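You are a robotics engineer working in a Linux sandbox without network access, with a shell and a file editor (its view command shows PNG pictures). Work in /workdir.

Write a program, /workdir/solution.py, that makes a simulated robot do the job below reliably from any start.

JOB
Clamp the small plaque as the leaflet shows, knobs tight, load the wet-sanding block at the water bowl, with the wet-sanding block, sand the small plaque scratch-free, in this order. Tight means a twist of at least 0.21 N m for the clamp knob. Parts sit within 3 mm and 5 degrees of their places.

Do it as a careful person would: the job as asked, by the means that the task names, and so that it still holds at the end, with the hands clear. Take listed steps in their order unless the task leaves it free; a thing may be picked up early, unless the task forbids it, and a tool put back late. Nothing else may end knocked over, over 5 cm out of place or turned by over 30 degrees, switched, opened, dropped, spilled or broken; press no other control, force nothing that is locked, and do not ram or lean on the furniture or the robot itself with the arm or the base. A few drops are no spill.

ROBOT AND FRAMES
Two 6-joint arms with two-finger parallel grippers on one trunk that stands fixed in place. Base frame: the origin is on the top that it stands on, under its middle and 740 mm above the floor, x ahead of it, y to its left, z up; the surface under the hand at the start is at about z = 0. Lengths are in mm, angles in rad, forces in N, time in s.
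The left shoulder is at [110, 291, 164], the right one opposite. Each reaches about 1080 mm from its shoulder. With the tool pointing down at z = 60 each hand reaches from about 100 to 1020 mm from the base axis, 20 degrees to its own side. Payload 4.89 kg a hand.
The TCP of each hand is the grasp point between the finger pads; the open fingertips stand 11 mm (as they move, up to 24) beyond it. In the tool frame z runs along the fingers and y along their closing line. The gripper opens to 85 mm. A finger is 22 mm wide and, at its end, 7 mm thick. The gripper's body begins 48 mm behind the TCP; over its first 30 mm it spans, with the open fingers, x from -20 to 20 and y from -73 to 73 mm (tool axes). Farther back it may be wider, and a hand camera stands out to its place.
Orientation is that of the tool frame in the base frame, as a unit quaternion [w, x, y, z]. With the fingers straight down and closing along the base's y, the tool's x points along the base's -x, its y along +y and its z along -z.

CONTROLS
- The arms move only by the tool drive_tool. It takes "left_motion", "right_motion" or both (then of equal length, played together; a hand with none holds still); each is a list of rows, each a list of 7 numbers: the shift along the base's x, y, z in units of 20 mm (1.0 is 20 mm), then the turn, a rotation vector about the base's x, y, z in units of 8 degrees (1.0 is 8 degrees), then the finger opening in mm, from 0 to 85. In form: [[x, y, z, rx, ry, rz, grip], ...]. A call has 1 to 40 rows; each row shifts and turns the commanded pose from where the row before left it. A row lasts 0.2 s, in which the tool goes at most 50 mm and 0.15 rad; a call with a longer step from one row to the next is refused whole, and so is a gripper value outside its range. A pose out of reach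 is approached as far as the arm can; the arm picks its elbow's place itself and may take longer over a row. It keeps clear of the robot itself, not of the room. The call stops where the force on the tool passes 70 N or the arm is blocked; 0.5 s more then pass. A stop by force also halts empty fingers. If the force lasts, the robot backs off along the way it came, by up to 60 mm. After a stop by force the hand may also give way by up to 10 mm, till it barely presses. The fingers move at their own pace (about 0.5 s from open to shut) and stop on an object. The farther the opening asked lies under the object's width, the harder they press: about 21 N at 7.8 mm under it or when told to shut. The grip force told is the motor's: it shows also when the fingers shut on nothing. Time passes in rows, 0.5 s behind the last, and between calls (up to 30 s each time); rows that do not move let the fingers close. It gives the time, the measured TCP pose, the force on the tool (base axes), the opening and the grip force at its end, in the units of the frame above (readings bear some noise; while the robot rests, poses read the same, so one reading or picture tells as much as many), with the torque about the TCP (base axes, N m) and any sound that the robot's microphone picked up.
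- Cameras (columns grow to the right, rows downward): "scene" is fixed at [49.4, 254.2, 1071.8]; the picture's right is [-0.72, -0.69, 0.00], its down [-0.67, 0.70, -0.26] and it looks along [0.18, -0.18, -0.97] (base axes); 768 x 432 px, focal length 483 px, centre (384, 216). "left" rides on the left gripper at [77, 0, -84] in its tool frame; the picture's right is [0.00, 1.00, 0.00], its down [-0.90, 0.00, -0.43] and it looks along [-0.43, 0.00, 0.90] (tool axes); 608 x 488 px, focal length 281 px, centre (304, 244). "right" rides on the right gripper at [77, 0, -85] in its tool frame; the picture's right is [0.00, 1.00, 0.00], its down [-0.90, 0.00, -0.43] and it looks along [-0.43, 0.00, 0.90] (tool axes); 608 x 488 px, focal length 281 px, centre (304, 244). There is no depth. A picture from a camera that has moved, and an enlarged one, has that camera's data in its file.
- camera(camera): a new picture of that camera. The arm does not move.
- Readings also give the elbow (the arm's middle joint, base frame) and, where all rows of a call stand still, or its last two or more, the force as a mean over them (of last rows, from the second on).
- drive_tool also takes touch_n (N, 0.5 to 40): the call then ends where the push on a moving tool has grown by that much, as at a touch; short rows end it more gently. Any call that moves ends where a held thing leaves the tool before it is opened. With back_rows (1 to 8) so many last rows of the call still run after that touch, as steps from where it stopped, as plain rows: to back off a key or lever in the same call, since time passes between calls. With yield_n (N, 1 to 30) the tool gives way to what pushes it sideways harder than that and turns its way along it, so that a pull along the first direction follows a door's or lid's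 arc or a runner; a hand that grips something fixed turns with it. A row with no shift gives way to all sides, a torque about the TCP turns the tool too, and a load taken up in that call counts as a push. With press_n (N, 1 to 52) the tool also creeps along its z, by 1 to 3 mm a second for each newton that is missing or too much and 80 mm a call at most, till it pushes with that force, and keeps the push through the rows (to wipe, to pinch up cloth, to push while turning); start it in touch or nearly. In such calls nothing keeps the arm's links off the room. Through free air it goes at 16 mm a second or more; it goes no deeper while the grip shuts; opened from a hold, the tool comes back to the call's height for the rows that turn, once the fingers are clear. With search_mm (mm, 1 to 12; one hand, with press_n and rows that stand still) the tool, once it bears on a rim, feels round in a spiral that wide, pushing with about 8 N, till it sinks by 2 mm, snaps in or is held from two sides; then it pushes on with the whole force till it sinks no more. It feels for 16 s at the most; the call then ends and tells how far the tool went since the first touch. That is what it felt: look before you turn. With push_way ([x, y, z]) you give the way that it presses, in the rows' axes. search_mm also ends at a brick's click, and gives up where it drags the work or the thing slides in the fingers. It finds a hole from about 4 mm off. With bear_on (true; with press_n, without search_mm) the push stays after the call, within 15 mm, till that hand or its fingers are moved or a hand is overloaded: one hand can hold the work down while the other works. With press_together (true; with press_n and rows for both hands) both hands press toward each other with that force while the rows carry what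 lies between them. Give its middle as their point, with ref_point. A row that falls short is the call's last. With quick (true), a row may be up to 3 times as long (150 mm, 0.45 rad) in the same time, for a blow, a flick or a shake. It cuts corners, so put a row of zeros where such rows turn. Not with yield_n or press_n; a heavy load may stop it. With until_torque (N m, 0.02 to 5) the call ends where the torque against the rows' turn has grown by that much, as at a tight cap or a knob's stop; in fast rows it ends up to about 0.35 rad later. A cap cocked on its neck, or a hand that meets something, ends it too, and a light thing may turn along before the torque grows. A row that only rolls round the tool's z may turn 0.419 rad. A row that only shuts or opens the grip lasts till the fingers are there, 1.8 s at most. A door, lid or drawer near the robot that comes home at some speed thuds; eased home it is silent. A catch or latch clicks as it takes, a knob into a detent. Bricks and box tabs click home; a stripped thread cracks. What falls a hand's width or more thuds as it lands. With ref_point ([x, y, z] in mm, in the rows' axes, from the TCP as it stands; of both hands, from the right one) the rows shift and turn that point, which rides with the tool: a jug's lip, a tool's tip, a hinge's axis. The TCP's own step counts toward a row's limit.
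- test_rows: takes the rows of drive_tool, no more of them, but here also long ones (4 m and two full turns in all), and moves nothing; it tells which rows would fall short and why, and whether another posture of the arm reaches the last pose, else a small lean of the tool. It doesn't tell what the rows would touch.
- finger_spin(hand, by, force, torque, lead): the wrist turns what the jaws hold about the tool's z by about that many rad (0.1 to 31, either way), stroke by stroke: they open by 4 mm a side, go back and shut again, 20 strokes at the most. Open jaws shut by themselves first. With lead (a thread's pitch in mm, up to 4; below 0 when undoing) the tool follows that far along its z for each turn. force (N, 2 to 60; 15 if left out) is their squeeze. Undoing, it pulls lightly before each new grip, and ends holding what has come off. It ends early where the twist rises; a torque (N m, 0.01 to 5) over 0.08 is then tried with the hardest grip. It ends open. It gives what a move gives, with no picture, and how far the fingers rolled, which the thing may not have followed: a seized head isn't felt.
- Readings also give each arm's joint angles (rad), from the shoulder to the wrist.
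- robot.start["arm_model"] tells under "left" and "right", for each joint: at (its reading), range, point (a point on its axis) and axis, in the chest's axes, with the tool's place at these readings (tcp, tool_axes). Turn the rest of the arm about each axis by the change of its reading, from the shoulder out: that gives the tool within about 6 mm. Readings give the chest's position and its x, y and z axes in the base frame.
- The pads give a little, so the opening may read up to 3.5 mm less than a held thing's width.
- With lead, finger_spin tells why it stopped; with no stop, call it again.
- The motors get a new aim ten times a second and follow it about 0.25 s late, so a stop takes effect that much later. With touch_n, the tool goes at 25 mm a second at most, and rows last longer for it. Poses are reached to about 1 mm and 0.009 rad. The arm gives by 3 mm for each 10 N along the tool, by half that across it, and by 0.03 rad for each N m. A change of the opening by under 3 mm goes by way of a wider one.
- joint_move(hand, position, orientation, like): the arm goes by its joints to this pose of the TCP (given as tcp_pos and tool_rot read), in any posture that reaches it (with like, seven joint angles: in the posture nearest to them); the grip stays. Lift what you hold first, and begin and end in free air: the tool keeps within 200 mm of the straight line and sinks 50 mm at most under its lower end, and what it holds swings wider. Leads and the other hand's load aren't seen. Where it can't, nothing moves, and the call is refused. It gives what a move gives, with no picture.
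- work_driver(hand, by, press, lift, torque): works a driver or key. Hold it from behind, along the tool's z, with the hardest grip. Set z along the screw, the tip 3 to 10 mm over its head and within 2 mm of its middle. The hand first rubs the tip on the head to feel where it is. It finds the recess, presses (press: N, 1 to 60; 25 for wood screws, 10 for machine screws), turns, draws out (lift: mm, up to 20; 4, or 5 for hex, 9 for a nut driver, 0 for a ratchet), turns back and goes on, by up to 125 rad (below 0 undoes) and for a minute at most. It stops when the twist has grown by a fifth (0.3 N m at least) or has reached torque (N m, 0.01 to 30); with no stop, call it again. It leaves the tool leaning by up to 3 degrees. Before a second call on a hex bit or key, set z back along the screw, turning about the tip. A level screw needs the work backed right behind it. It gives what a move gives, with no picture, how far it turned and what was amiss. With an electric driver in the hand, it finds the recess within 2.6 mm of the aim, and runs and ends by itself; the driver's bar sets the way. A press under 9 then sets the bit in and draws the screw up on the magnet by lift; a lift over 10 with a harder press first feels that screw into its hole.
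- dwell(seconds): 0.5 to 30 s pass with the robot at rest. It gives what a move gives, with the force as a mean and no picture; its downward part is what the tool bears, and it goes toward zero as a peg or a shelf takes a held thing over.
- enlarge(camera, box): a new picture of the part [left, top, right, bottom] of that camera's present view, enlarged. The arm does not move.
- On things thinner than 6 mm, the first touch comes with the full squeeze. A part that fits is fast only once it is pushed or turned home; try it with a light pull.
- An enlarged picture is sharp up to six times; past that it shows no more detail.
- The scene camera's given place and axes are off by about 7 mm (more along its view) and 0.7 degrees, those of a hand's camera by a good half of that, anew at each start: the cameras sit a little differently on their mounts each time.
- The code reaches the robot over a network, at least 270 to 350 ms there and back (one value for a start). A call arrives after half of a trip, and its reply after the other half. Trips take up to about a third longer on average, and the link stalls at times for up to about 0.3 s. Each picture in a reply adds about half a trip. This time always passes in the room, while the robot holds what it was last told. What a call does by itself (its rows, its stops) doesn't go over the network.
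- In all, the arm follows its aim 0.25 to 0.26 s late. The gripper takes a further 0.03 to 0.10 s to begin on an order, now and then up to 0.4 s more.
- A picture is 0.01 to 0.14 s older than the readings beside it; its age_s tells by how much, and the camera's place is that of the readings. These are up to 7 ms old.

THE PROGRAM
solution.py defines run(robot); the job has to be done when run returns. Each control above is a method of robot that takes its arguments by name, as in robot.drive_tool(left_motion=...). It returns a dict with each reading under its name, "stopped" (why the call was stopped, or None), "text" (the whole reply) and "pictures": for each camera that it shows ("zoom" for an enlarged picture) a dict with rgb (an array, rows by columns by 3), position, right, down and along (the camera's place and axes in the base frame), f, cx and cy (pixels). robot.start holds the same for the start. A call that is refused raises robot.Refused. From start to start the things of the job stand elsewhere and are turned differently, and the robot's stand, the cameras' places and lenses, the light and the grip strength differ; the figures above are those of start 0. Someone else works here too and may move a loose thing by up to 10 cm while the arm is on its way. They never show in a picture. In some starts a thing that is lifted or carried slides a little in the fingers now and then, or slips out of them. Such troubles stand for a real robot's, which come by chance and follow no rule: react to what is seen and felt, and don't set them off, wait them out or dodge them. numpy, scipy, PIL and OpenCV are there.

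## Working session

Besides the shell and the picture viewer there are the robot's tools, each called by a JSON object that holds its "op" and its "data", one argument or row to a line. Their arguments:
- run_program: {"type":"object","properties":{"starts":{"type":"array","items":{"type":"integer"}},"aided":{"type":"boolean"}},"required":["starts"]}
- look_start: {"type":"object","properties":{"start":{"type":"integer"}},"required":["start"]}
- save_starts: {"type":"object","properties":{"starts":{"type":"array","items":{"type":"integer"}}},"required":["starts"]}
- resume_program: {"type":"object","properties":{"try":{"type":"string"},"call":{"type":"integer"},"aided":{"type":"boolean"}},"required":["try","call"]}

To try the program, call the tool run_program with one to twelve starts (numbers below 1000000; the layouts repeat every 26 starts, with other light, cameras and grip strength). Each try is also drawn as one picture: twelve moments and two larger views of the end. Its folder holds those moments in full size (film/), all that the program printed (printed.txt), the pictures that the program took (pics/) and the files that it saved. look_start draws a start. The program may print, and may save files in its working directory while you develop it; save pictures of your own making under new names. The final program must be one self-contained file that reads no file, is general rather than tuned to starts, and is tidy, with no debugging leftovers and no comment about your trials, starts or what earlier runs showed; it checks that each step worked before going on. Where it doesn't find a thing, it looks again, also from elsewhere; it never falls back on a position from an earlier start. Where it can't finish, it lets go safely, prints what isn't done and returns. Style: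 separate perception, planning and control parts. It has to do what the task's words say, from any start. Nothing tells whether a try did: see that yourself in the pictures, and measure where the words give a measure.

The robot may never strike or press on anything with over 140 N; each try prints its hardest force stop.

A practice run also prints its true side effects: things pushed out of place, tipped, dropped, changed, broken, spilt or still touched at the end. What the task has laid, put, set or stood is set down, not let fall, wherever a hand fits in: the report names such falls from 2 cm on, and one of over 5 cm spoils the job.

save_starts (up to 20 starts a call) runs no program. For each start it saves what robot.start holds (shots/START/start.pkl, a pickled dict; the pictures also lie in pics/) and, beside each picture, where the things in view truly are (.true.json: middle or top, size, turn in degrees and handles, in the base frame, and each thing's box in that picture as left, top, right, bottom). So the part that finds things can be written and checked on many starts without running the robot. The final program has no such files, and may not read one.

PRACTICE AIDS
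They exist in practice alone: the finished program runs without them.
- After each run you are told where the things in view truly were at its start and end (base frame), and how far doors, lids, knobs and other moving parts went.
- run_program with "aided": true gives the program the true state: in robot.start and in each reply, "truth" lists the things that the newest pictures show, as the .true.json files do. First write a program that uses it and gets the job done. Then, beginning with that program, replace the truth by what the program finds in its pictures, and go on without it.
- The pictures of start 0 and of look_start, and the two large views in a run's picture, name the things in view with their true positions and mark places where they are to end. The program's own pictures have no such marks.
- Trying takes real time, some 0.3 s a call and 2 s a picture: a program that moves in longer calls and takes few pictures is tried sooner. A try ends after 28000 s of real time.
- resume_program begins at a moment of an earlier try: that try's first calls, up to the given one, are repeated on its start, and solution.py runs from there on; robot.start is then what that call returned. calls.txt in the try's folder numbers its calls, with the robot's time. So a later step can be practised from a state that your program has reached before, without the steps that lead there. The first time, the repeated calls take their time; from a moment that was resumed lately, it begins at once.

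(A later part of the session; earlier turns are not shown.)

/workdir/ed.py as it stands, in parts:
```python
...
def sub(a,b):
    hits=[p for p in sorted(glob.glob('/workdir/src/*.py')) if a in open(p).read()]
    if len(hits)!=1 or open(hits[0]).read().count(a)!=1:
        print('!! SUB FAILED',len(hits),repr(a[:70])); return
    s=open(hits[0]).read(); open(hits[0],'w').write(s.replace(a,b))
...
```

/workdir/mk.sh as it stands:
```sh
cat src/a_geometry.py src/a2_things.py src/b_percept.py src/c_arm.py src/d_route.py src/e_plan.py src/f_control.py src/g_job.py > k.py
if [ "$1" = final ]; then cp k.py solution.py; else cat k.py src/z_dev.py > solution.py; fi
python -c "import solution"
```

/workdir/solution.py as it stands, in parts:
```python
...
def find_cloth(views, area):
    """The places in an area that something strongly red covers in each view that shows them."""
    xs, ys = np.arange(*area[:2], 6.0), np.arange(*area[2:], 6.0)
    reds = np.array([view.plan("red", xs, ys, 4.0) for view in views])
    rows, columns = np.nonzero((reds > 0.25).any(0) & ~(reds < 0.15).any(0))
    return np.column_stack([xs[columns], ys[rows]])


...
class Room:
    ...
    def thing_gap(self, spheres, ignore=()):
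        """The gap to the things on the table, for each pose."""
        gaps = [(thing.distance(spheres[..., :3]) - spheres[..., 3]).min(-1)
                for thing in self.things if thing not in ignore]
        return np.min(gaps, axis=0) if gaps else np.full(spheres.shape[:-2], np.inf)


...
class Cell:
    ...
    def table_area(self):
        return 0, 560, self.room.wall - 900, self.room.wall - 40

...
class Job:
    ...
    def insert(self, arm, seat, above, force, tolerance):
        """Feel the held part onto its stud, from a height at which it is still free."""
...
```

```bash
cd /workdir && cat src/e_plan.py
```

```text
CARRY_HEIGHT = 72.0    # of a carried thing's underside: over the studs, the bowl and all else on the table
LOOK_HEIGHT = 90.0     # of the hand over its grasp while it looks
HEEL = shift(-PLAQUE.size[0] / 2)    # the lower edge of the plaque's end that goes in first
HEEL_TILT = deg(8)
STROKE, SIDESTEP = 47.0, 9.0    # of the block from the plaque's middle, along and across it
FINGERTIP_HEIGHT = {JAW: 1.8, KNOB: 7.7, PLAQUE: 4.0, BLOCK: 17.0}
PLACES = {JAW: (JAW_HOLE,), KNOB: (0,), PLAQUE: (0, 18, -18), BLOCK: (0,)}    # of the grasp along a thing
SHIFTING_PLACES = {JAW: (0, 15, -15, 30, -30), KNOB: (0,), PLAQUE: (0, 20, -20, 40, -40), BLOCK: (0,)}
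SHIFTING_LEANS = (0, 12, -12, 24, -24, 34, -34)                                # of the tool, in degrees
LEANS = {JAW: (0, 12, -12, 22, -22), KNOB: (0,), PLAQUE: SHIFTING_LEANS[:5], BLOCK: SHIFTING_LEANS}
QUARTER_COST = 8.0     # of each quarter turn by which a fallen thing still has to be righted


def other_side(side):
    return SIDES[1 - SIDES.index(side)]


@functools.cache
def column(side):
    """The spheres of an arm that stay where they are, however it moves."""
    return ArmShape(side, flat(*ARM_FOOT[side][:2] + [400, 0], 300) @ DOWN).trunk[0, :5]


def load_spheres(kind, hold):
    """Spheres in the tool frame that cover a held thing."""
    length, width, height = kind.size
    radius = min(height, width) / 2
    centres = [(x, y, height / 2) for x in np.linspace(-1, 1, 5) * (length / 2 - radius)
               for y in (radius - width / 2, width / 2 - radius)]
    return np.column_stack([apply(hold, centres), np.full(len(centres), radius)])


def drawn_back(tool, by):
    """A tool pose drawn back upwards, along the planes of its fingers."""
    return shift(*(by * unit(UP - tool[2, 1] * tool[:3, 1]))) @ tool


def grip_width(kind, grasp):
    """The width of a thing between the fingers, for a tool pose in the thing's frame."""
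    return kind.size[int(np.abs(grasp[:3, 1]).argmax())] - 1.0


def opening_for(kind, grasp):
    return min(grip_width(kind, grasp) + 19, 85.0)


@dataclass
class Plan:
    """How one arm takes a thing and where it goes with it."""
    thing: Thing
    grasp: np.ndarray             # the tool's pose in the thing's frame
    cost: float
    attitude: np.ndarray = None   # in which the thing is set down again, if it is only being shifted
    side: str = None
    poses: list = None            # the tool's poses on the way
    place: np.ndarray = None      # where the thing goes first
    dragging: bool = False        # the shut fingers draw it along by its top


def working_grasps(thing):
    """The grasps that suit an upright thing's work. A jaw is held at the hole that goes over the stud."""
    kind = thing.kind
    for place, yaw, lean in itertools.product(PLACES[kind], range(0, 360, 30 if kind.round else 180), LEANS[kind]):
        height = FINGERTIP_HEIGHT[kind] + 11 * abs(np.sin(deg(lean)))
        tips = flat(place, 0, height, deg(yaw)) @ turn(y=deg(lean)) @ DOWN
        grasp = tips @ shift(z=-fingertip_reach(grip_width(kind, tips)))
        yield Plan(thing, grasp, (lean / 24) ** 2 + (place != PLACES[kind][0]))


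def rightings(thing):
    """Lines along which the fingers can close on a thing as it lies, each with a direction that can end up on top.

    Both are in the thing's frame. A thing is turned by a quarter at most; one that is upside down takes two goes.
    """
    kind, up = thing.kind, thing.pose[2, :3]
    lines = list(np.eye(3))
    if kind.round:
        lines = prism(circle(1, 12), 0, 0)[:6] if abs(up[2]) > 0.96 else [unit(np.cross(up, UP)), UP]
    for across in lines:
        if abs(across @ up) < 0.75 and np.abs(across) @ kind.size < 70:
            tops = [UP, -UP, np.cross(across, UP), np.cross(UP, across)]
            if across[2] == 1:
                tops = [unit(up * [1, 1, 0])] if kind.round else [*np.eye(3)[:2], *-np.eye(3)[:2]]
            for top in tops:
                if top @ up > -0.3 and top[2] > up[2] - 0.3:
                    yield from ((across, top), (-across, top))


def shifting_grasps(thing):
    """The grasps by which a thing can be set down elsewhere, and on the way be brought nearer to upright."""
    kind = thing.kind
    for (across, top), lean in itertools.product(rightings(thing), SHIFTING_LEANS):
        slope = across @ thing.pose[2, :3]
        ups = np.array([unit(thing.pose[2, :3] - slope * across), top])
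        along = apply(turn(*(across * deg(lean))), -unit(ups.sum(0)))
        leans = np.arccos(np.clip(-ups @ along, -1, 1))
        if leans.max() > deg(58):
            continue
        floors = ((kind.hull - kind.middle) @ ups.T).min(0)
        heights = np.maximum(floors + 2 + 11 * np.sin(leans) + 8 * abs(slope), -6)
        tips = kind.middle + np.linalg.lstsq(ups, heights, rcond=0.2)[0]
        for place in SHIFTING_PLACES[kind]:
            grasp = np.eye(4)
            grasp[:3] = np.column_stack([np.cross(across, along), across, along, tips + [place, 0, 0]])
            cost = (lean / 24) ** 2 + abs(place) / 18 + (slope / 0.4) ** 2 + QUARTER_COST * (1 - top[2])
            yield Plan(thing, grasp @ shift(z=-fingertip_reach(grip_width(kind, grasp))), cost, kind.resting(top))


def centred(kind, hold):
    """A thing's pose in the tool frame once the closing fingers have centred it and turned it square."""
    across = hold[:3, np.abs(hold[1, :3]).argmax()]
    across = across * np.sign(across[1])
    if kind.round and abs(hold[1, 2]) < 0.7:
        across = unit([0, 1, 0] - hold[1, 2] * hold[:3, 2])
    middle = apply(hold, kind.middle)
    return shift(middle[0], 0, middle[2]) @ turn(*np.cross(across, [0, 1, 0])) @ shift(*-middle) @ hold


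def carried(kind, pose):
    """A pose lifted to where things are carried."""
    return raised(pose, max(CARRY_HEIGHT - kind.lowest(pose), 40.0))


def strain(margins):
    """The costs of sets of poses from their margins (sets x poses x limits): they grow as room gets scarce."""
    least = margins.min(1)
    want = np.clip(1 - least / [40, 20, 25, 35, 30, 8, 10], 0, None)
    return np.where(least.min(1) < 0, np.inf, want ** 2 @ [2, 2, 4, 14, 2, 2, 2])


def empty_mover(side, room, thing, grasp):
    """An arm about to take a thing, with the other arm out of its way."""
    off_table = thing.pose[2, 3] > 3 if thing.upright else thing.kind.lowest(thing.pose) > 3
    ignore = [t for t in room.things if t is thing or off_table and t.kind is JIG]
    return Mover(side, room, opening_for(thing.kind, grasp), None, column(other_side(side)), ignore)


def picks(room, plans):
    """Those of some plans for which a hand can get at the thing, with that hand, the best first."""
    found = []
    for side, plan in itertools.product(SIDES, plans):
        poses = [drawn_back(plan.thing.pose @ plan.grasp, by) for by in (0, LOOK_HEIGHT / 2, LOOK_HEIGHT)]
        cost = plan.cost + 0.3 * (side == "left") + 2 * room.tries_at(side, poses[0])
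        mover = empty_mover(side, room, plan.thing, plan.grasp)
        cost += strain(mover.margins(poses)[None])[0]
        if np.isfinite(cost) and not room.pinches_cloth(poses[0], mover.opening):
            found.append(replace(plan, side=side, poses=poses, cost=cost))
    return sorted(found, key=lambda plan: plan.cost)


def best_choice(room, side, thing, grasp, stage, before):
    """The best of a stage's choices for a held thing: its cost, the choice itself and the tool's poses for it.

    A stage is a list of choices; a choice is a list of the thing's poses, the main one first.
    """
    kind = thing.kind
    on_jig = kind.lowest(stage[0][0]) > 10
    loaded = Mover(side, room, grip_width(kind, grasp), load_spheres(kind, inv(grasp)), column(other_side(side)),
                   [t for t in room.things if t is thing or on_jig and not t.loose])
    ways = [[pose @ grasp for pose in (*choice, carried(kind, choice[0]))] for choice in stage]
    costs = strain(loaded.margins(ways).reshape(len(ways), len(ways[0]), -1))
    costs += [0.1 * angle(way[0], before) for way in ways]
    best = int(costs.argmin())
    return costs[best], stage[best], ways[best]


def extended(room, plan, stage):
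    """A plan with a further stage."""
    cost, choice, poses = best_choice(room, plan.side, plan.thing, plan.grasp, stage, plan.poses[-1])
    return replace(plan, cost=plan.cost + cost, poses=plan.poses + poses,
                   place=choice[0] if plan.place is None else plan.place)


def transfer_plans(room, thing, stages):
    """The ways to take a thing through stages in one go, the best first."""
    plans = picks(room, list(working_grasps(thing))) if thing.upright else []
    for stage in stages:
        plans = [plan for plan in (extended(room, plan, stage) for plan in plans) if np.isfinite(plan.cost)]
    return sorted(plans, key=lambda plan: plan.cost)


def free_spots(room, views, thing, near):
    """Places on the bare table, well apart, with room for a thing and the fingers, the nearest to near first.

    Each is given as poses turned all ways.
    """
    half = thing.kind.size[0] / 2 + 12
    places = np.array([(x, y, 10.0) for x in range(100, 560, 20) for y in range(-340, int(room.wall), 20)])
    discs = np.column_stack([places, np.full(len(places), max(half + 8, 62))])[:, None]
    clear = np.min([room.thing_gap(discs, (thing,)), room.fixture_gap(discs),
                    sphere_gap(discs, np.concatenate([POLE, *map(column, SIDES)])) - 30], axis=0) > 0
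    given = []
    for place in sorted(places[clear, :2], key=lambda place: np.hypot(*(place - near[:2]))):
        if all(np.hypot(*(place - other)) > 55 for other in given) and bare_table(views, flat(*place), 0.8 * half):
            given.append(place)
            yield [flat(*place, 0, deg(yaw)) for yaw in range(0, 360, 45)]


def outlook(room, thing, pose, stages):
    """The cost of the next move with a thing, were it set down in a pose."""
    moved = Thing(thing.kind, pose)
    later = replace(room, things=[moved if t is thing else t for t in room.things])
    plans = transfer_plans(later, moved, stages) if moved.upright else picks(later, list(shifting_grasps(moved)))
    return plans[0].cost if plans else np.inf


def relay_plans(room, views, thing, stages):
    """The ways to set a thing down somewhere else, from where it is easier to go on."""
    lifts = picks(room, list(shifting_grasps(thing)))
    lifts = [plan for side in SIDES for plan in [plan for plan in lifts if plan.side == side][:8]]
    plans = []
    for spots in itertools.islice(free_spots(room, views, thing, thing.middle), 12 * bool(lifts)):
        moves = [extended(room, plan, [[spot @ plan.attitude]]) for plan in lifts for spot in spots]
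        for plan in sorted(moves, key=lambda plan: plan.cost)[:4]:
            if np.isfinite(plan.cost):
                plans.append(replace(plan, cost=plan.cost + 1 + outlook(room, thing, plan.place, stages)))
        plans = [plan for plan in plans if np.isfinite(plan.cost)]
        if len(plans) >= 12:
            break
    return plans


def clear_drags(room, thing):
    """Poses to which a thing can be slid over the table without running into anything."""
    body, fixed = load_spheres(thing.kind, thing.pose), np.concatenate([POLE, *map(column, SIDES)])
    under = [t for t in room.things if t is thing or t.kind is JIG and t.distance(thing.middle * [1, 1, 0]) < 0]
    for way in np.concatenate([circle(length, 12) for length in (35, 80)]):
        spheres = body + np.linspace(0, 1, 8)[:, None, None] * [*way, 0, 0]
        gaps = np.array([room.thing_gap(spheres, under), room.fixture_gap(spheres), sphere_gap(spheres, fixed)])
        if (gaps >= np.minimum(gaps[:, :1] - 0.5, 4)).all() and spheres[-1, :, 0].min() > min(body[:, 0].min(), 40):
            yield shift(*way) @ thing.pose


def drag_plans(room, thing, stages):
    """The ways to draw a thing that cannot be gripped where it lies to where it can."""
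    top = shift(*thing.middle[:2], thing.corners()[:, 2].max())
    touches = [(top @ turn(z=deg(yaw)) @ turn(y=deg(lean)) @ DOWN @ shift(z=-fingertip_reach(0)), (lean / 24) ** 2)
               for yaw in range(0, 360, 30) for lean in SHIFTING_LEANS]
    plans = []
    for place in clear_drags(room, thing):
        ahead = min(outlook(room, thing, place, stages), 25) - distance(place, thing.pose) / 80
        for side in SIDES:
            ways = [[tool, raised(tool, LOOK_HEIGHT), place @ inv(thing.pose) @ tool] for tool, _ in touches]
            mover = Mover(side, room, 0.0, None, column(other_side(side)), (thing,))
            costs = strain(mover.margins(ways).reshape(len(ways), 3, -1)) + [cost for _, cost in touches]
            best = ways[costs.argmin()]
            plans.append(Plan(thing, inv(thing.pose) @ best[0], ahead + costs.min(), None, side, best, place, True))
    return [plan for plan in plans if np.isfinite(plan.cost)]


def best_plan(room, views, things, stages):
    """The best way to get one of some things through stages, or towards that; None if there is none."""
    plans = [plan for thing in things for plan in transfer_plans(room, thing, stages)]
    if all(plan.cost > 5 for plan in plans):
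        plans += [plan for thing in things for plan in relay_plans(room, views, thing, stages)]
    if all(plan.thing.fumbles >= 5 for plan in plans):
        plans = [plan for thing in things for plan in drag_plans(room, thing, stages)] or plans
    return min(plans, key=lambda plan: plan.cost + distance(plan.thing.pose, plan.place) / 400, default=None)


@functools.cache
def resting_poses(side):
    foot, poses = ARM_FOOT[side], []
    for azimuth, ahead, height in itertools.product(range(-45, 106, 15), (70, 130, 200, 300, 400), (340, 440, 560, 680)):
        heading = -HAND[side] * deg(azimuth)
        poses.append(flat(*foot[:2], height, heading) @ shift(ahead, HAND[side] * WRIST_OFFSET) @ DOWN)
    return np.array(poses)


def parking_poses(idle, now, spheres):
    """Poses in which an idle arm keeps out of the spheres, the best first. It may be where it is now."""
    poses = np.concatenate([[now], resting_poses(idle.side)])
    own = idle.margins(poses)[:, [0, 1, 2, 4]].min(1)
    body = idle.shape(poses).all[:, 5:]
    gap = np.array([sphere_gap(each, spheres) if spare >= 0 else -np.inf for each, spare in zip(body, own)])
    way = np.linalg.norm(poses[:, :3, 3] - now[:3, 3], axis=1)
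    merit = np.minimum(gap, 60) + np.minimum(own, 20) - 0.02 * way - 0.02 * poses[:, 2, 3] + 8 * (way == 0)
    return [poses[k] for k in np.argsort(-merit) if gap[k] > 15]


def vantage(side, room, place, height, yaw):
    """A pose with the tool down, as nearly over a place as the arm can be; None if there is none."""
    offsets = sorted(itertools.product(range(-150, 151, 30), repeat=2), key=np.linalg.norm)
    poses = [flat(place[0] + x, place[1] + y, height, yaw) @ DOWN for x, y in offsets if np.hypot(x, y) <= height / 2]
    roomy = Mover(side, room, other=column(other_side(side))).margins(poses).min(1) >= 8
    return poses[roomy.argmax()] if roomy.any() else None


def overviews(wall, slant):
    """Side, place, height and yaw of views that together show the whole table."""
    middle = wall - 520
    views = [("left", 330, wall - 200, 0), ("left", 330, wall - 200, 165), ("right", 330, middle, 0),
             ("right", 300, middle - 130, 0), ("right", 330, middle - 180, 170), ("right", 330, middle + 20, 170),
             ("right", 160, middle - 20, 90)]
    return [(side, (x, y), 380, deg(yaw + slant)) for side, x, y, yaw in views]


def closer_views(wall, near):
    """The like for a search that begins near a place and goes on over the whole table."""
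    places = [near] + sorted(itertools.product((160, 400), np.arange(wall - 140, wall - 900, -180)),
                             key=lambda place: np.hypot(*(place - near)))
    for place, yaw in itertools.product(places, (0, 150, 260)):
        yield ("right" if place[1] < 380 else "left"), place, 260, deg(yaw)


def views_round(place):
    """The like for slanting views of a place from all sides."""
    for side, yaw in itertools.product(SIDES[::1 if place[1] < 380 else -1], deg([0, 120, 240, 180, 60, 300])):
        yield side, apply(flat(*place, yaw), [-65, 0, 0])[:2], 120, yaw


def calibration_views(side, jig):
    """The like for views of the jig's pad from all round, from near and far, and from beside it."""
    for height, yaw, aside in ((130, 0, 80), (130, 0, -80), (220, 60, 0), (130, 120, 0), (200, 180, 100),
                               (200, 180, -100), (130, 260, 0)):
        yield side, apply(flat(*jig[:3, 3], deg(yaw)), [0, aside, 0])[:2], height, deg(yaw)


def jaw_seats(jig, end):
    return [[jig @ turn(z=end) @ shift(STUD_AT - JAW_HOLE, 0, JIG.size[2])]]


def knob_seats(jig, end):
    """Each choice holds the turns that the hand makes while it spins the knob."""
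    seat = jig @ turn(z=end) @ shift(STUD_AT, 0, JIG.size[2] + JAW.size[2])
    return [[seat @ turn(z=deg(yaw + more)) for more in (0, -50, 50)] for yaw in range(0, 360, 30)]


def plaque_seats(jig):
    """Each choice holds the seat, and the plaque tilted so that its heel can be set down inside the jaws."""
    seats = [jig @ flat(0, 0, JIG.high, yaw) for yaw in (0, np.pi)]
    return [[seat, seat @ HEEL @ shift(6) @ turn(y=-HEEL_TILT) @ inv(HEEL)] for seat in seats]


def bedding_path(seat, now):
    """The plaque's poses as it is levelled with its heel pushed home, and is rocked sideways till it drops in."""
    home = seat @ shift(*(inv(seat) @ now @ HEEL)[:3, 3] - [3.2, 0, 0]) @ inv(HEEL)
    rocking = [home @ shift(y=2.5 * np.sin(phase)) for phase in np.linspace(0, 2 * np.pi, 16)]
    return line(now, home, 1.0) + rocking + line(home, home @ shift(2.2), 0.7)


def dips(bowl):
    return [[flat(*bowl[:2, 3], BOWL_FLOOR, deg(yaw))] for yaw in range(0, 360, 20)]


def sanding_poses(jig):
    """The block in the middle of the plaque and at the corners of its strokes, lengthwise or crosswise."""
    top = jig @ shift(z=JIG.high + PLAQUE.high)
    corners = [(0, 0), (STROKE, SIDESTEP), (STROKE, -SIDESTEP), (-STROKE, SIDESTEP), (-STROKE, -SIDESTEP)]
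    return [[top @ flat(x, y, 0, deg(yaw)) for x, y in corners] for yaw in range(0, 360, 90)]


def sanding_path(jig, middle, laps):
    """The tool's poses as the block goes up and down the plaque, from its middle and back to it."""
    lap = [(STROKE, SIDESTEP), (-STROKE, SIDESTEP), (-STROKE, -SIDESTEP), (STROKE, -SIDESTEP),
           (-STROKE, 0), (STROKE, 0)]
    stops = [jig @ shift(x, y) @ inv(jig) @ middle for x, y in [(0, 0), *laps * lap, (0, 0)]]
    return [pose for a, b in zip(stops, stops[1:]) for pose in line(a, b, 10)]
```

```bash
cd /workdir && cat src/f_control.py
```

```text
# ----------------------------------------------------------------------------
# Control
# ----------------------------------------------------------------------------

class Link:
    """The line to the robot. It keeps the newest readings."""

    def __init__(self, robot):
        self.robot, self.readings = robot, robot.start

    def call(self, control, **arguments):
        try:
            reply = getattr(self.robot, control)(**arguments)
        except self.robot.Refused as refusal:
            raise Setback(f"the robot refused {control}: {refusal}") from refusal
        if control not in ("camera", "test_rows"):
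            self.readings = reply
        return reply


class Arm:
    """One arm: its readings, what it holds and its elementary moves."""
    MOST_ROWS = 40

    def __init__(self, link, side):
        self.link, self.side = link, side
        self.grip = 85.0
        self.thing = None    # what it holds,
        self.hold = None     # and that thing's pose in the tool frame
        self.mount = inv(self.pose) @ camera_pose(link.readings["pictures"][side])

    @property
    def pose(self):
        w, x, y, z = self.link.readings[f"{self.side}_tool_rot"]
        return shift(*self.link.readings[f"{self.side}_tcp_pos"]) @ turn(*Rotation.from_quat([x, y, z, w]).as_rotvec())

    @property
    def width(self):
        return float(np.clip(self.link.readings[f"{self.side}_width"], 0, 85))

    @property
    def holding(self):
        return self.thing is not None and abs(self.width - grip_width(self.thing.kind, inv(self.hold))) < 5

    def motion(self, poses):
        rows = [[*((b[:3, 3] - a[:3, 3]) / 20).tolist(), *(rotation_between(a, b) / deg(8)).tolist(), self.grip]
                for a, b in zip([self.pose, *poses], poses)]
        return {f"{self.side}_motion": rows}

    def drive(self, poses, **options):
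        """Go through poses. Gives the robot's reason if it stopped at a touch or at the end of a search."""
        for first in range(0, len(poses), self.MOST_ROWS):
            reply = self.link.call("drive_tool", **self.motion(poses[first:first + self.MOST_ROWS]), **options)
            stopped = reply["stopped"] or ""
            if self.thing and ("left the tool" in stopped or not self.holding):
                self.thing.pose = self.pose @ self.hold
                raise Slip(f"the {self.thing.kind.name} slipped out of the fingers")
            if stopped and (not options or "passed its limit" in stopped or "blocked" in stopped):
                raise Setback(f"the {self.side} arm stopped: {stopped}")
            if stopped:
                return stopped
        return None

    def can_follow(self, path):
        stride = 1 + len(path) // self.MOST_ROWS
        return "would fall short" not in self.link.call("test_rows", **self.motion(path[::-stride][::-1]))["text"]

    def move(self, goal, stride=12.0):
        self.drive(line(self.pose, goal, stride))

    def settle(self, goal, tolerance=0.7):
        """Move to a goal nearby and make up for what is missing."""
        for _ in range(5):
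            self.move(goal)
            if distance(self.pose, goal) < tolerance and angle(self.pose, goal) < 0.01:
                return
        if distance(self.pose, goal) > 2.5:
            raise Setback(f"the {self.side} hand does not get to its place")

    def feel(self, goal, touch, stride=2.5):
        """Go slowly towards a goal till the hand touches something. Tells whether it did."""
        return self.drive(line(self.pose, goal, stride), touch_n=touch) is not None

    def press(self, force, poses=None, **options):
        """Bear down with a force while going through poses, or standing still."""
        self.drive(poses or [self.pose] * 3, press_n=force, push_way=[0, 0, -1], **options)

    def set_grip(self, opening):
        if opening != self.grip:
            self.grip = float(opening)
            self.drive([self.pose])

    def let_go(self):
        thing, self.thing = self.thing, None
        thing.pose = self.pose @ self.hold
        self.set_grip(opening_for(thing.kind, inv(self.hold)))
        return thing

    def spin(self, way, **options):
        """Screw what is between the fingers down (way 1) or off (-1). Gives why it stopped and how far it turned."""
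        stopped, rolled = None, 0.0
        while not stopped and rolled < 1.5 * THREAD_ANGLE:
            reply = self.link.call("finger_spin", hand=self.side, by=way * 19, lead=way * THREAD_PITCH, **options)
            stopped, rolled = reply["stopped"], rolled + max(abs(reply["fingers rolled"]), 1.0)
        self.grip = self.width
        return stopped or "", rolled


class Cell:
    """Both arms in their surroundings: getting about, looking, and keeping the room's model up to date."""

    def __init__(self, robot):
        self.link = Link(robot)
        self.arms = {side: Arm(self.link, side) for side in SIDES}
        self.room = Room(np.inf, Leaflet(shift(380), np.inf))
        self.views = [self.view_of(self.arms[side], robot.start["pictures"][side]) for side in SIDES]
        left_arm = self.spheres(self.arms["left"])
        self.room.wall = find_wall(self.views[1]) or (left_arm[:, 1] + left_arm[:, 3]).max() + 10
        self.jig = None
        self.lost = []

    def other(self, arm):
        return self.arms[other_side(arm.side)]

    @staticmethod
    def spheres(arm):
        return ArmShape(arm.side, arm.pose, arm.width).all[0]

    def mover(self, arm):
        load = load_spheres(arm.thing.kind, arm.hold) if arm.thing else None
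        return Mover(arm.side, self.room, arm.width, load, self.spheres(self.other(arm)), (arm.thing,))

    def try_travel(self, arm, goal):
        """Go to a goal by a clear way, if there is one as things stand."""
        if distance(arm.pose, goal) < 2 and angle(arm.pose, goal) < 0.02:
            return True
        for path in itertools.islice(self.mover(arm).routes(arm.pose, goal), 5):
            if arm.can_follow(path):
                arm.drive(path)
                return distance(arm.pose, goal) < 12 and angle(arm.pose, goal) < 0.1
        return False

    def travel(self, arm, goal):
        """Go to a goal; the other arm makes way if it has to."""
        if self.mover(arm).margin([goal]) >= 0 and self.try_travel(arm, goal):
            return
        alone = replace(self.mover(arm), other=column(other_side(arm.side)))
        self.make_way(arm, next(alone.routes(arm.pose, goal), [goal])[::-3])
        if not self.try_travel(arm, goal):
            raise Setback(f"the {arm.side} arm finds no clear way")

    def make_way(self, arm, poses, may_retreat=True):
        """Park the other arm clear of this one's poses. If this one bars its way, it gives way first."""
        idle = self.other(arm)
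        spheres = self.mover(arm).shape(poses).all.reshape(-1, 4)
        choices = parking_poses(self.mover(idle), idle.pose, spheres)[:5]
        if any(self.try_travel(idle, pose) for pose in choices[:1 if may_retreat else 5]):
            return
        if not (may_retreat and choices):
            raise Setback(f"the {idle.side} arm cannot make way")
        alone = replace(self.mover(idle), other=column(arm.side))
        self.make_way(idle, next(alone.routes(idle.pose, choices[0]), choices[:1])[::-3], False)
        self.make_way(arm, poses, False)

    def view_of(self, arm, picture):
        """A view in which the robot, the wall and the leaflet are marked as hidden."""
        view = View(picture, arm.pose @ arm.mount)
        view.hide_spheres(ArmShape(arm.side, arm.pose).trunk[0])
        view.hide_spheres(np.concatenate([self.spheres(self.other(arm)), POLE]))
        for body in gripper_bodies(arm.width):
            view.hide(apply(arm.pose, body))
        if np.isfinite(self.room.leaflet.doubt):
            self.rule_out_fixtures(view)
        return view

    def rule_out_fixtures(self, view):
        view.rule_out(self.room.leaflet.corners())
        view.rule_out([(x, self.room.wall + 15, z) for x in (-300, 900) for z in (0, 250)])

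    def look(self, arm):
        return self.view_of(arm, self.link.call("camera", camera=arm.side)["pictures"][arm.side])

    def look_from(self, viewpoints, most=np.inf):
        """Views from those viewpoints (side, place, height, yaw) that can be reached, taken as they are asked for."""
        for side, place, height, yaw in viewpoints:
            pose = vantage(side, self.room, place, height, yaw)
            if pose is None or most == 0:
                continue
            try:
                self.travel(self.arms[side], pose)
                self.arms[side].set_grip(85)
            except Setback:
                continue
            most -= 1
            yield self.look(self.arms[side])

    def look_across(self, arm, pose):
        """A view of a place from a quarter turn further round than the hand stands, if it can be had."""
        yaws = yaw_and_tilt(arm.pose)[0] + deg([90, -90, 180])
        return list(self.look_from(((arm.side, pose[:2, 3], pose[2, 3] + 130, yaw) for yaw in yaws), 1))

    def explore(self):
        """Look over the table for the leaflet and the things of the job."""
        for arm in self.arms.values():
            self.try_travel(arm, raised(arm.pose, max(380 - arm.pose[2, 3], 0)))
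        for slant in (0, -30, 30):
            self.views += self.look_from(overviews(self.room.wall, slant))
            leaflet = find_leaflet(self.views)
            if leaflet:
                self.room.leaflet = leaflet
                for view in self.views:
                    self.rule_out_fixtures(view)
                break
        for kind, count in ((JIG, 1), (JAW, 2), (KNOB, 2), (PLAQUE, 1), (BLOCK, 1), (BOWL, 1)):
            fits = [fit for view in self.views for fit in detect(view, kind, self.table_area())]
            self.room.things += [Thing(kind, fit.pose) for fit in best_attested(fits)[:count]]
        cloth = find_cloth(self.views, self.table_area())
        self.room.cloth = cloth[self.room.thing_gap(np.pad(cloth, ((0, 0), (0, 2)))[:, None]) > 30]

    def table_area(self):
        return 0, 560, self.room.wall - 900, self.room.wall - 40

    def lose(self, thing):
        if thing not in self.lost:
            self.room.things.remove(thing)
            self.lost.append(thing)

    def loose(self, kind):
        """The loose things of a kind. What is lost is searched for first."""
        if not any(thing.kind is kind and thing.loose for thing in self.room.things + self.lost):
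            self.lost.append(Thing(kind, flat(280, self.room.wall - 450)))
        while self.lost:
            self.search(self.lost[0])
            self.room.things.append(self.lost.pop(0))
        return [thing for thing in self.room.things if thing.kind is kind and thing.loose]

    def search(self, thing):
        """Find a thing's pose anew: spot it from above, then look at it from all sides.

        The longer that takes, the poorer a fit will do.
        """
        kind, glimpses, best = thing.kind, [], Fit(thing.kind, thing.pose, 0, 0)
        for count, view in enumerate(self.look_from(closer_views(self.room.wall, thing.middle[:2]))):
            bar = max(0.8 - 0.03 * count, 0.6)
            self.views.append(view)
            places = sightings(self.without_twins(view, kind), kind, self.table_area())[:6]
            glimpses += [(locate([view], kind, place, self.room.levels(place)).merit, place, view) for place in places]
            glimpses.sort(key=lambda glimpse: -glimpse[0])
            for merit, place, first in glimpses[:2]:
                if merit > bar > best.merit:
                    glimpses = [glimpse for glimpse in glimpses if np.linalg.norm(glimpse[1] - place) > 15]
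                    best = max(best, self.inspect(kind, place, first), key=lambda fit: fit.merit)
            if best.merit >= bar:
                thing.pose = nearest_twin(kind, best.pose, thing.pose)
                return
        raise Failure(f"no {kind.name} was found")

    def inspect(self, kind, place, first):
        """The fit of a thing near a place, seen from all sides. It has no merit if that thing is known already."""
        views = [self.without_twins(view, kind) for view in self.look_from(views_round(place), 4)]
        fit = locate([first, *views], kind, place, self.room.levels(place))
        known = any(t.kind is kind and distance(t.pose, fit.pose) < 10 for t in self.room.things)
        return fit if len(views) >= 2 and not known else replace(fit, seen=0)

    def without_twins(self, view, kind):
        """A view in which the known things of a kind are ruled out."""
        for thing in self.room.things:
            if thing.kind is kind:
                view.rule_out(thing.corners())
        return view

    def calibrate(self):
        """Measure each hand camera's mount, and where exactly the jig is."""
        jig = self.loose(JIG)[0]
        poses = []
        for side in SIDES[::-1]:
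            views = list(self.look_from(calibration_views(side, jig.pose)))
            if len(views) >= 3:
                error, fit = calibrate(views, jig.pose)
                if fit.good:
                    self.arms[side].mount = self.arms[side].mount @ error
                    poses += [fit.pose] * len(views)
        if not poses:
            self.lose(jig)
            raise Setback("the jig could not be measured")
        self.jig = jig.pose = flat(*np.mean(poses, 0)[:3, 3], yaw_of(np.mean(poses, 0)))
        jig.loose = False
        self.room.things += [Thing(STUD, self.jig @ shift(x), False) for x in (STUD_AT, -STUD_AT)]

    def confirm(self, arm, thing):
        """Look at a thing from close by and bring its pose up to date. Tells by how far that changed."""
        before = thing.pose
        fit = fit_pose([self.look(arm)], thing.kind, before, ranges=(NEAR, FAR, VERY_FAR))
        if not fit.good:
            self.lose(thing)
            raise Setback(f"the {thing.kind.name} is no longer where it was")
        thing.pose = nearest_twin(thing.kind, fit.pose, before)
        return distance(before, thing.pose) + thing.kind.size[0] / 2 * angle(before, thing.pose)

    def check_hold(self, arm):
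        """Look how the held thing sits in the fingers."""
        fit = fit_held(self.look(arm), arm.thing.kind, arm.pose, arm.hold)
        if fit.good:
            arm.hold = inv(arm.pose) @ fit.pose
```

```bash
cd /workdir && cat src/g_job.py src/z_dev.py
```

```text
# ----------------------------------------------------------------------------
# The job
# ----------------------------------------------------------------------------

KNOB_TORQUE = 0.3
SANDING_FORCE = 10.0


@contextlib.contextmanager
def reported(doing):
    """Tell of a setback and carry on."""
    try:
        yield
    except Setback as setback:
        print(f"Setback while {doing}: {setback}.")


class Job:
    TRIES = 10

    def __init__(self, robot):
        self.cell = Cell(robot)
        self.room = self.cell.room
        self.steps = [
            ("look over the table", self.cell.explore),
            ("measure the jig", self.cell.calibrate),
            ("fit the first jaw", lambda: self.fit_jaw(0)),
            ("fit the second jaw", lambda: self.fit_jaw(np.pi)),
            ("tighten the first knob", lambda: self.fit_knob(0)),
            ("tighten the second knob", lambda: self.fit_knob(np.pi)),
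            ("lay the plaque between the jaws", self.fit_plaque),
            ("wet the block and sand the plaque", self.sand),
            ("put the block back", self.return_block)]

    def run(self):
        try:
            while self.steps:
                self.persist(*self.steps[0])
                del self.steps[0]
        except Failure as failure:
            print(f"Stopped: {failure}. Not done: {'; '.join(name for name, _ in self.steps)}.")
        self.recover()

    def persist(self, name, step):
        """Do a step, and after a setback tidy up and do it again."""
        for _ in range(self.TRIES):
            try:
                return step()
            except Setback as setback:
                print(f"Setback ({name}): {setback}.")
                self.recover()
        raise Failure(f"could not {name}")

    def recover(self):
        """Leave both hands empty and clear of the things. What they held will be looked for anew."""
        for arm in self.cell.arms.values():
            thing = arm.thing
            with reported("setting down"):
                if arm.holding:
                    self.put_aside(arm)
            with reported("letting go"):
                if arm.thing:
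                    arm.let_go()
            with reported("drawing back"):
                self.rise(arm)
            if thing:
                self.cell.lose(thing)

    @staticmethod
    def rise(arm):
        """Draw a hand straight up to where it is clear of all things."""
        lowest = arm.thing.kind.lowest(arm.pose @ arm.hold) if arm.thing else arm.pose[2, 3] - 45
        if lowest < CARRY_HEIGHT - 3:
            arm.move(raised(arm.pose, CARRY_HEIGHT - lowest))

    def fetch(self, kind, stages):
        """Take a loose thing of a kind in a way that suits the stages it is to go through. Gives the arm."""
        for _ in range(10):
            things = self.cell.loose(kind)
            things = [thing for thing in things if thing.home is not None] or things
            plan = best_plan(self.room, self.cell.views, things, stages)
            if plan is None:
                self.cell.lose(things[0])
                raise Setback(f"no hand can get at the {kind.name}")
            arm = self.cell.arms[plan.side]
            if plan.dragging:
                self.drag(arm, plan)
            elif self.take(arm, plan):
                if plan.attitude is None:
                    return arm
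                self.put_down(arm, [plan.place])
                self.cell.lose(plan.thing)
        raise Setback(f"the {kind.name} could not be taken")

    def drag(self, arm, plan):
        """Set the shut fingers on a thing and draw it over the table."""
        start, above, end = plan.poses
        self.cell.make_way(arm, plan.poses)
        arm.set_grip(0)
        self.cell.travel(arm, above)
        arm.settle(raised(start, 20), 1.5)
        if arm.feel(raised(start, -30), 2):
            arm.press(4, line(arm.pose, end @ inv(start) @ arm.pose, 4))
        self.rise(arm)
        plan.thing.pose, plan.thing.fumbles = plan.place, 0
        self.cell.lose(plan.thing)

    def take(self, arm, plan):
        """Grip and lift a thing. Gives False if it does not lie as planned or cannot be reached that way."""
        thing = plan.thing
        thing.fumbles += 1
        self.room.tried.append((arm.side, thing.pose @ plan.grasp))
        self.cell.make_way(arm, plan.poses)
        arm.set_grip(opening_for(thing.kind, plan.grasp))
        self.cell.travel(arm, drawn_back(thing.pose @ plan.grasp, LOOK_HEIGHT))
        if self.cell.confirm(arm, thing) > 15:
            return False
        goal = thing.pose @ plan.grasp
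        roomy = empty_mover(arm.side, self.room, thing, plan.grasp).margin([goal, drawn_back(goal, 45)]) >= -1
        if not (roomy and arm.can_follow(line(arm.pose, goal, 12))):
            return False
        arm.settle(drawn_back(goal, 45), 1.5)
        short = distance(arm.pose, goal) + 1 if arm.feel(goal, 6) else 0
        if short > 5 or self.cell.confirm(arm, thing) > 4:
            self.rise(arm)
            return False
        arm.settle(drawn_back(thing.pose @ plan.grasp, short), 1.0)
        arm.set_grip(0)
        arm.thing, arm.hold = thing, centred(thing.kind, inv(arm.pose) @ thing.pose)
        if thing.home is None:
            thing.home = thing.pose
        if not arm.holding:
            raise Setback(f"the fingers did not close on the {thing.kind.name}")
        self.rise(arm)
        thing.fumbles = 0
        return True

    def bring(self, arm, stage):
        """Carry the held thing over the best of a stage's choices, and look how it is held. Gives that choice."""
        grasp = inv(arm.hold)
        cost, choice, poses = best_choice(self.room, arm.side, arm.thing, grasp, stage, arm.pose)
        if not np.isfinite(cost):
            raise Setback(f"the {arm.thing.kind.name} cannot be brought to its place as it is held")
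        if self.cell.mover(arm).margins(poses)[:, 3].min() < 0:
            self.cell.make_way(arm, poses)
        self.cell.travel(arm, poses[-1])
        self.cell.check_hold(arm)
        return choice

    def touch_down(self, arm, place, above):
        """Lower the held thing from a height over a place till it bears. Gives its height over that place."""
        goal = place @ inv(arm.hold)
        arm.settle(raised(goal, above))
        arm.feel(raised(goal, -8), 3)
        return (arm.pose @ arm.hold)[2, 3] - place[2, 3]

    def put_down(self, arm, places):
        """Set the held thing down at the handiest of some places."""
        place = self.bring(arm, [[place] for place in places])[0]
        if self.touch_down(arm, place, 55) > 10:
            raise Setback(f"something is in the way of the {arm.thing.kind.name}")
        arm.let_go().pose = place
        self.rise(arm)

    def put_aside(self, arm):
        """Set the held thing down where it first lay, or else on a free spot, or else right below."""
        thing = arm.thing
        spare = free_spots(self.room, self.cell.views, thing, arm.pose[:3, 3])
        for places in itertools.chain([[thing.home]], itertools.islice(spare, 6)):
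            try:
                self.rise(arm)
                return self.put_down(arm, places)
            except Setback:
                if not arm.holding:
                    raise
        arm.feel(raised(arm.pose, -250), 3)

    def insert(self, arm, seat, above, force, tolerance):
        """Feel the held part onto its stud, from a height at which it is still free."""
        for search in (3, 4, 5):
            self.touch_down(arm, seat, above)
            for _ in range(2):
                arm.press(force, search_mm=search)
                if (arm.pose @ arm.hold)[2, 3] - seat[2, 3] < tolerance:
                    return
            self.rise(arm)
            self.cell.check_hold(arm)
        raise Setback(f"the {arm.thing.kind.name} does not go into its place")

    def lay_in(self, arm, seat, tilted):
        """Set the plaque's heel down, slide it home into that jaw, and lower the other end."""
        if self.touch_down(arm, tilted, 22) > 7:
            raise Setback("the plaque's heel does not come down between the jaws")
        level = (inv(seat) @ arm.pose)[2, 3] + 1
        for _ in range(4):
            x, y, z = (inv(seat) @ arm.pose)[:3, 3]
            arm.feel(seat @ shift(-12, 0, level - z) @ inv(seat) @ arm.pose, 4, 1.0)
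            if (inv(seat @ HEEL) @ arm.pose @ arm.hold @ HEEL)[0, 3] < 2.5:
                break
        arm.press(5, [pose @ inv(arm.hold) for pose in bedding_path(seat, arm.pose @ arm.hold)])

    def verify(self, arm, thing, seat):
        """Draw back from a fitted part and look that it sits in its place."""
        arm.move(raised(arm.pose, LOOK_HEIGHT))
        views = [self.cell.look(arm), *self.cell.look_across(arm, seat)]
        fit = fit_pose(views, thing.kind, seat, UNROLLED)
        x, y, z = (inv(seat) @ fit.pose)[:3, 3]
        if not fit.good or max(np.hypot(x, y), z) > 4 or angle(fit.pose, seat) > deg(4):
            self.cell.lose(thing)
            raise Setback(f"the {thing.kind.name} does not sit in its place")
        thing.pose, thing.loose = seat, False

    def fit_jaw(self, end):
        stage = jaw_seats(self.cell.jig, end)
        arm = self.fetch(JAW, [stage])
        jaw, seat = arm.thing, self.bring(arm, stage)[0]
        self.insert(arm, seat, STUD.size[2] + 6 - seat[2, 3], 8, 4)
        arm.let_go()
        self.verify(arm, jaw, seat)

    def fit_knob(self, end):
        stage = knob_seats(self.cell.jig, end)
        arm = self.fetch(KNOB, [stage])
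        knob, seat = arm.thing, self.bring(arm, stage)[0]
        self.insert(arm, raised(seat, THREAD_LENGTH), 16, 6, 3)
        arm.let_go()
        axis = flat(*seat[:2, 3], arm.pose[2, 3], yaw_and_tilt(arm.pose)[0]) @ DOWN
        arm.settle(axis)
        stopped, rolled = arm.spin(1, torque=KNOB_TORQUE)
        if "rose to the torque" not in stopped or rolled < 0.7 * THREAD_ANGLE:
            arm.spin(-1)
            arm.thing = knob
            if arm.holding:
                arm.set_grip(0)
            raise Setback("the knob did not run down its thread till tight")
        knob.pose, knob.loose = seat, False
        self.rise(arm)

    def fit_plaque(self):
        stage = plaque_seats(self.cell.jig)
        arm = self.fetch(PLAQUE, [stage])
        plaque, (seat, tilted) = arm.thing, self.bring(arm, stage)
        self.lay_in(arm, seat, tilted)
        arm.let_go()
        self.verify(arm, plaque, seat)

    def sand(self):
        bowl = self.cell.loose(BOWL)[0]
        stage = sanding_poses(self.cell.jig)
        arm = self.fetch(BLOCK, [dips(bowl.pose), stage])
        self.wet(arm, bowl)
        middle = self.bring(arm, stage)[0]
        if abs(self.touch_down(arm, middle, 15)) > 6:
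            raise Setback("the block does not meet the plaque's top")
        start = arm.pose
        arm.press(SANDING_FORCE, sanding_path(self.cell.jig, start, 2))
        self.rise(arm)
        self.put_aside(arm)
        views = list(self.cell.look_from((arm.side, self.cell.jig[:2, 3], 150, deg(yaw)) for yaw in (0, 180)))
        if not views or haze_share(views, plaque_seats(self.cell.jig)[0][0]) > 0.01:
            raise Setback("the plaque does not look clear all over")

    def wet(self, arm, bowl):
        """Dip the held block to the bowl's floor."""
        for _ in range(3):
            dip = self.bring(arm, dips(bowl.pose))[0]
            if self.cell.confirm(arm, bowl) < 15:
                break
        if abs(self.touch_down(arm, dip, 55)) > 8:
            raise Setback("the block does not meet the bowl's floor")
        self.cell.link.call("dwell", seconds=2)
        self.rise(arm)

    def return_block(self):
        block = self.cell.loose(BLOCK)[0]
        if distance(block.pose, block.home) > 15 or angle(block.pose, block.home) > deg(12):
            self.put_down(self.fetch(BLOCK, [[[block.home]]]), [block.home])


def run(robot):
    Job(robot).run()


# ---- development only
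import pickle, time, traceback, sys
np.set_printoptions(precision=1, suppress=True, linewidth=220)
LOG = []; SAVED = []; STATE = {"n": 0, "truth": {}}
def log(*a):
    LOG.append(" ".join(str(x) for x in a))
def ps(p):
    y, t = yaw_and_tilt(p) if p[2, 2] < 0 else (yaw_of(p), Rotation.from_matrix((turn(z=-yaw_of(p)) @ p)[:3, :3]).as_rotvec())
    return f"({p[0,3]:.1f},{p[1,3]:.1f},{p[2,3]:.1f}|{np.degrees(y):.1f}|{np.degrees(t[0]):.1f},{np.degrees(t[1]):.1f})"
_print = print
def print(*a):
    log("PRINT", *a); _print(f"[{STATE['n']}]", *a)
_call = Link.call
def call(self, control, **k):
    STATE["n"] += 1
    r = _call(self, control, **k)
    side = k.get("hand") or k.get("camera") or ("left" if "left_motion" in k else "right")
    opts = {a: b for a, b in k.items() if "motion" not in a and a != "push_way"}
    rows = len(k.get(side + "_motion", []))
    if control == "camera":
        STATE["pic"] = r["pictures"][side]
        if r.get("truth"): STATE["truth"] = r["truth"]
        log(STATE["n"], "camera", side)
    elif control == "test_rows":
        if "would fall short" in r["text"] or STATE["n"] < 3: log(STATE["n"], "test", side, r["text"][:300].replace("\n", " | "))
    else:
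        extra = " | ".join(l for l in r["text"].split("\n") if not l.startswith(("left_", "right_", "chest", "t:", "stops so far")) and "joints allow" not in l)
        w, x, y, z = r[side + "_tool_rot"]
        p = shift(*r[side + "_tcp_pos"]) @ turn(*Rotation.from_quat([x, y, z, w]).as_rotvec())
        log(STATE["n"], f"t{r['t']:.0f}", control[:5], side[0], rows, opts or "", ps(p), "f", r[side + "_wrist_force"], "w", r[side + "_width"], extra[:230].replace("; the commanded pose now lies on the row's line, as far along as the tool got", "").replace("; the commanded pose is now the measured one", ""))
    return r
Link.call = call
_view_of = Cell.view_of
def view_of(self, arm, picture):
    v = _view_of(self, arm, picture)
    v.n = STATE["n"]
    ok, jpg = cv2.imencode(".png", np.asarray(picture["rgb"])[..., ::-1])
    SAVED.append(dict(n=STATE["n"], side=arm.side, png=jpg, pic={a: b for a, b in picture.items() if a != "rgb"}, camera=v.camera, hidden=np.packbits(v.hidden),
                      tool=arm.pose, mount=arm.mount, width=arm.width, truth=STATE["truth"], held=arm.thing and arm.thing.kind.name, hold=arm.hold, jig=getattr(self, "jig", None),
                      by=sys._getframe(2).f_code.co_name, things=[(t.kind.name, t.pose, t.loose) for t in self.room.things]))
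    return v
Cell.view_of = view_of
def true_of(kind, pose):
    c = [t for t in (STATE["truth"] or []) if t["name"].split()[-1] == kind.name.split()[-1]]
    if not c: return ""
    t = min(c, key=lambda t: np.hypot(*(pose[:2, 3] - t["centre"][:2])))
    return f"true {t['centre']} {t.get('yaw')} {t.get('tilt', '')} mid {apply(pose, [0, 0, kind.size[2] / 2])}"
_fit_pose = fit_pose
def fit_pose(views, kind, pose, *a, **k):
    f = _fit_pose(views, kind, pose, *a, **k)
    by = sys._getframe(1).f_code.co_name
    if by in ("verify", "confirm"):
        log("  fit", by, kind.name, ps(pose), "->", ps(f.pose), f"seen {f.seen:.2f} sup {f.support:.2f}", true_of(kind, f.pose))
    return f
_fit_held = fit_held
def fit_held(view, kind, tool, hold):
    f = _fit_held(view, kind, tool, hold)
    log("  fit check_hold", kind.name, ps(tool @ hold), "->", ps(f.pose), f"seen {f.seen:.2f} sup {f.support:.2f}", true_of(kind, f.pose))
    return f
_locate = locate
def locate(views, kind, near, levels):
    f = _locate(views, kind, near, levels)
    log("  fit locate", kind.name, near, levels, "->", ps(f.pose), "up", f.pose[2, :3], f"seen {f.seen:.2f} sup {f.support:.2f}", true_of(kind, f.pose))
    return f
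_haze = haze_share
def haze_share(views, pose):
    h = _haze(views, pose); log("  haze", h); return h
_calibrate = calibrate
def calibrate(views, jig):
    e, f = _calibrate(views, jig)
    log("  calib", len(views), e[:3, 3], 1000 * Rotation.from_matrix(e[:3, :3]).as_rotvec(), ps(f.pose), f"{f.seen:.2f} {f.support:.2f}")
    return e, f
def traced(cls, name):
    old = getattr(cls, name)
    def new(self, *a, **k):
        log(">>", name, *[x.side if isinstance(x, Arm) else x.name if isinstance(x, Kind) else f"{x.thing.kind.name} cost {x.cost:.1f}{' RELAY' * (x.attitude is not None)} grasp {ps(x.grasp)}" if isinstance(x, Plan) else x if isinstance(x, (str, bool)) else "" for x in a])
        r = old(self, *a, **k)
        if name in ("explore",): log("  things", [(t.kind.name, ps(t.pose)) for t in self.room.things], "cloth", len(self.room.cloth), self.room.cloth.min(0, initial=999), self.room.cloth.max(0, initial=-999), "wall", self.room.wall, "leaflet", ps(self.room.leaflet.pose), self.room.leaflet.doubt)
        return r
    setattr(cls, name, new)
for c, names in ((Cell, ("explore", "search", "make_way")), (Job, ("persist", "take", "drag", "bring", "put_down", "insert", "lay_in"))):
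    for n in names: traced(c, n)
import os
START = int(os.getcwd().split("start")[-1]) if "start" in os.getcwd() else 0
RNG = np.random.default_rng(START); DROPS = {}
if START >= 100000:
    # practice: let things fall on purpose
    WHAT = {1: (KNOB,), 2: (JAW,), 3: (PLAQUE,), 4: (BLOCK,), 5: (KNOB, JAW, PLAQUE, BLOCK)}[START // 100000]
    _drive = Arm.drive
    def drive(self, poses, **options):
        by = sys._getframe(1).f_code.co_name
        if self.thing and self.thing.kind in WHAT and by == "try_travel" and self.thing.upright and DROPS.get(self.thing.kind, 0) < (3 if len(WHAT) == 1 else 1) and RNG.random() < 0.7:
            kind = self.thing.kind; DROPS[kind] = DROPS.get(kind, 0) + 1
            cut = int(RNG.integers(1, len(poses) + 1)) if RNG.random() < 0.7 else len(poses)
            _drive(self, poses[:cut])
            tilt = RNG.choice([-1, 1]) * RNG.uniform(0, {KNOB: 40, BLOCK: 35}.get(kind, 8))
            _drive(self, line(self.pose, self.pose @ turn(y=deg(tilt)), 10))
            log("DROP", kind.name, ps(self.pose)); self.grip = 85.0
            _drive(self, [self.pose] * 2)
        return _drive(self, poses, **options)
    Arm.drive = drive
_run = run
def run(robot):
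    t0 = time.process_time()
    try:
        _run(robot)
    except Exception:
        print(traceback.format_exc()[-900:])
    finally:
        log("calls", STATE["n"], "cpu", round(time.process_time() - t0), "MB", __import__("resource").getrusage(0).ru_maxrss // 1024)
        open("log.txt", "w").write("\n".join(LOG) + "\n")
        pickle.dump(SAVED, open("views.pkl", "wb"))
```

```bash
cd /workdir && cat ed.py && cat lg.sh kl.sh && python - <<'E'
import sys; sys.path.insert(0,'/workdir')
from ed import *
sub('''        cloth = find_cloth(self.views, self.table_area())
        self.room.cloth = cloth[self.room.thing_gap(np.pad(cloth, ((0, 0), (0, 2)))[:, None]) > 30]
''','''        self.room.cloth = find_cloth(self.views, self.table_area())
''')
E
sh mk.sh && grep -n "room.cloth" solution.py; ls runs | tail -5
```

```text
import glob
def sub(a,b):
    hits=[p for p in sorted(glob.glob('/workdir/src/*.py')) if a in open(p).read()]
    if len(hits)!=1 or open(hits[0]).read().count(a)!=1:
        print('!! SUB FAILED',len(hits),repr(a[:70])); return
    s=open(hits[0]).read(); open(hits[0],'w').write(s.replace(a,b))
def between(a,b,new):
    """replace from the start of a up to (not including) b"""
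    hits=[p for p in sorted(glob.glob('/workdir/src/*.py')) if a in open(p).read()]
    if len(hits)!=1: print('!! BETWEEN FAILED',len(hits),repr(a[:70])); return
    s=open(hits[0]).read(); i=s.index(a); j=s.index(b,i+1) if b else len(s)
    open(hits[0],'w').write(s[:i]+new+s[j:])
# lg.sh run from to : compact log between call numbers
awk -v a=$2 -v b=$3 '/^[0-9]+ /{n=$1} n>=a && n<=b' runs/$1/log.txt | grep -v "make_way" | awk '!( $3=="drive" && $5==1 && $6 !~ /^\{/ && $0 !~ /stopped/ && lastw==$NF ) {print} $3=="drive"{lastw=$NF}' | sed -e 's/head pan, tilt: [^|]*|\?//; s/stopped in row \([0-9]*\) ([a-z]* hand): /STOP\1 /; s/the force on the tool changed by as much as was asked/touch/; s/the [a-z]* tool went since the first touch:/went/; s/ drive / /; s/ mid \[.*//' | cut -c1-${4:-170}
# knob story of a run: only close inspections
awk '/^[0-9]+ /{n=$1} /fit locate/{last=$0; ln=n; next} /^[0-9]+ |>>|PRINT|DROP/{ if(last!="" && (close_)) print ln, last; last=""} /^[0-9]+ t.* drive/{split($0,a,"|"); m=split(a[1],b,","); close_=(b[m]<135)} /DROP|PRINT|>> take|>> drag/{print n,$0}' runs/$1/log.txt | sed 's/np.float64//g; s/ mid .*//; s/  fit locate//; s/clamp //; s/ grasp.*//; s/ \[0.0[^]]*\]//' | awk -v a=$2 -v b=$3 '$1>=a && $1<=b' | cut -c1-150
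1499:        self.room.cloth = find_cloth(self.views, self.table_area())
1948:        if name in ("explore",): log("  things", [(t.kind.name, ps(t.pose)) for t in self.room.things], "cloth", len(self.room.cloth), self.room.cloth.min(0, initial=999), self.room.cloth.max(0, initial=-999), "wall", self.room.wall, "leaflet", ps(self.room.leaflet.pose), self.room.leaflet.doubt)
027_start200010
027_start200043
027_start300025
027_start400021
027_start500003
```

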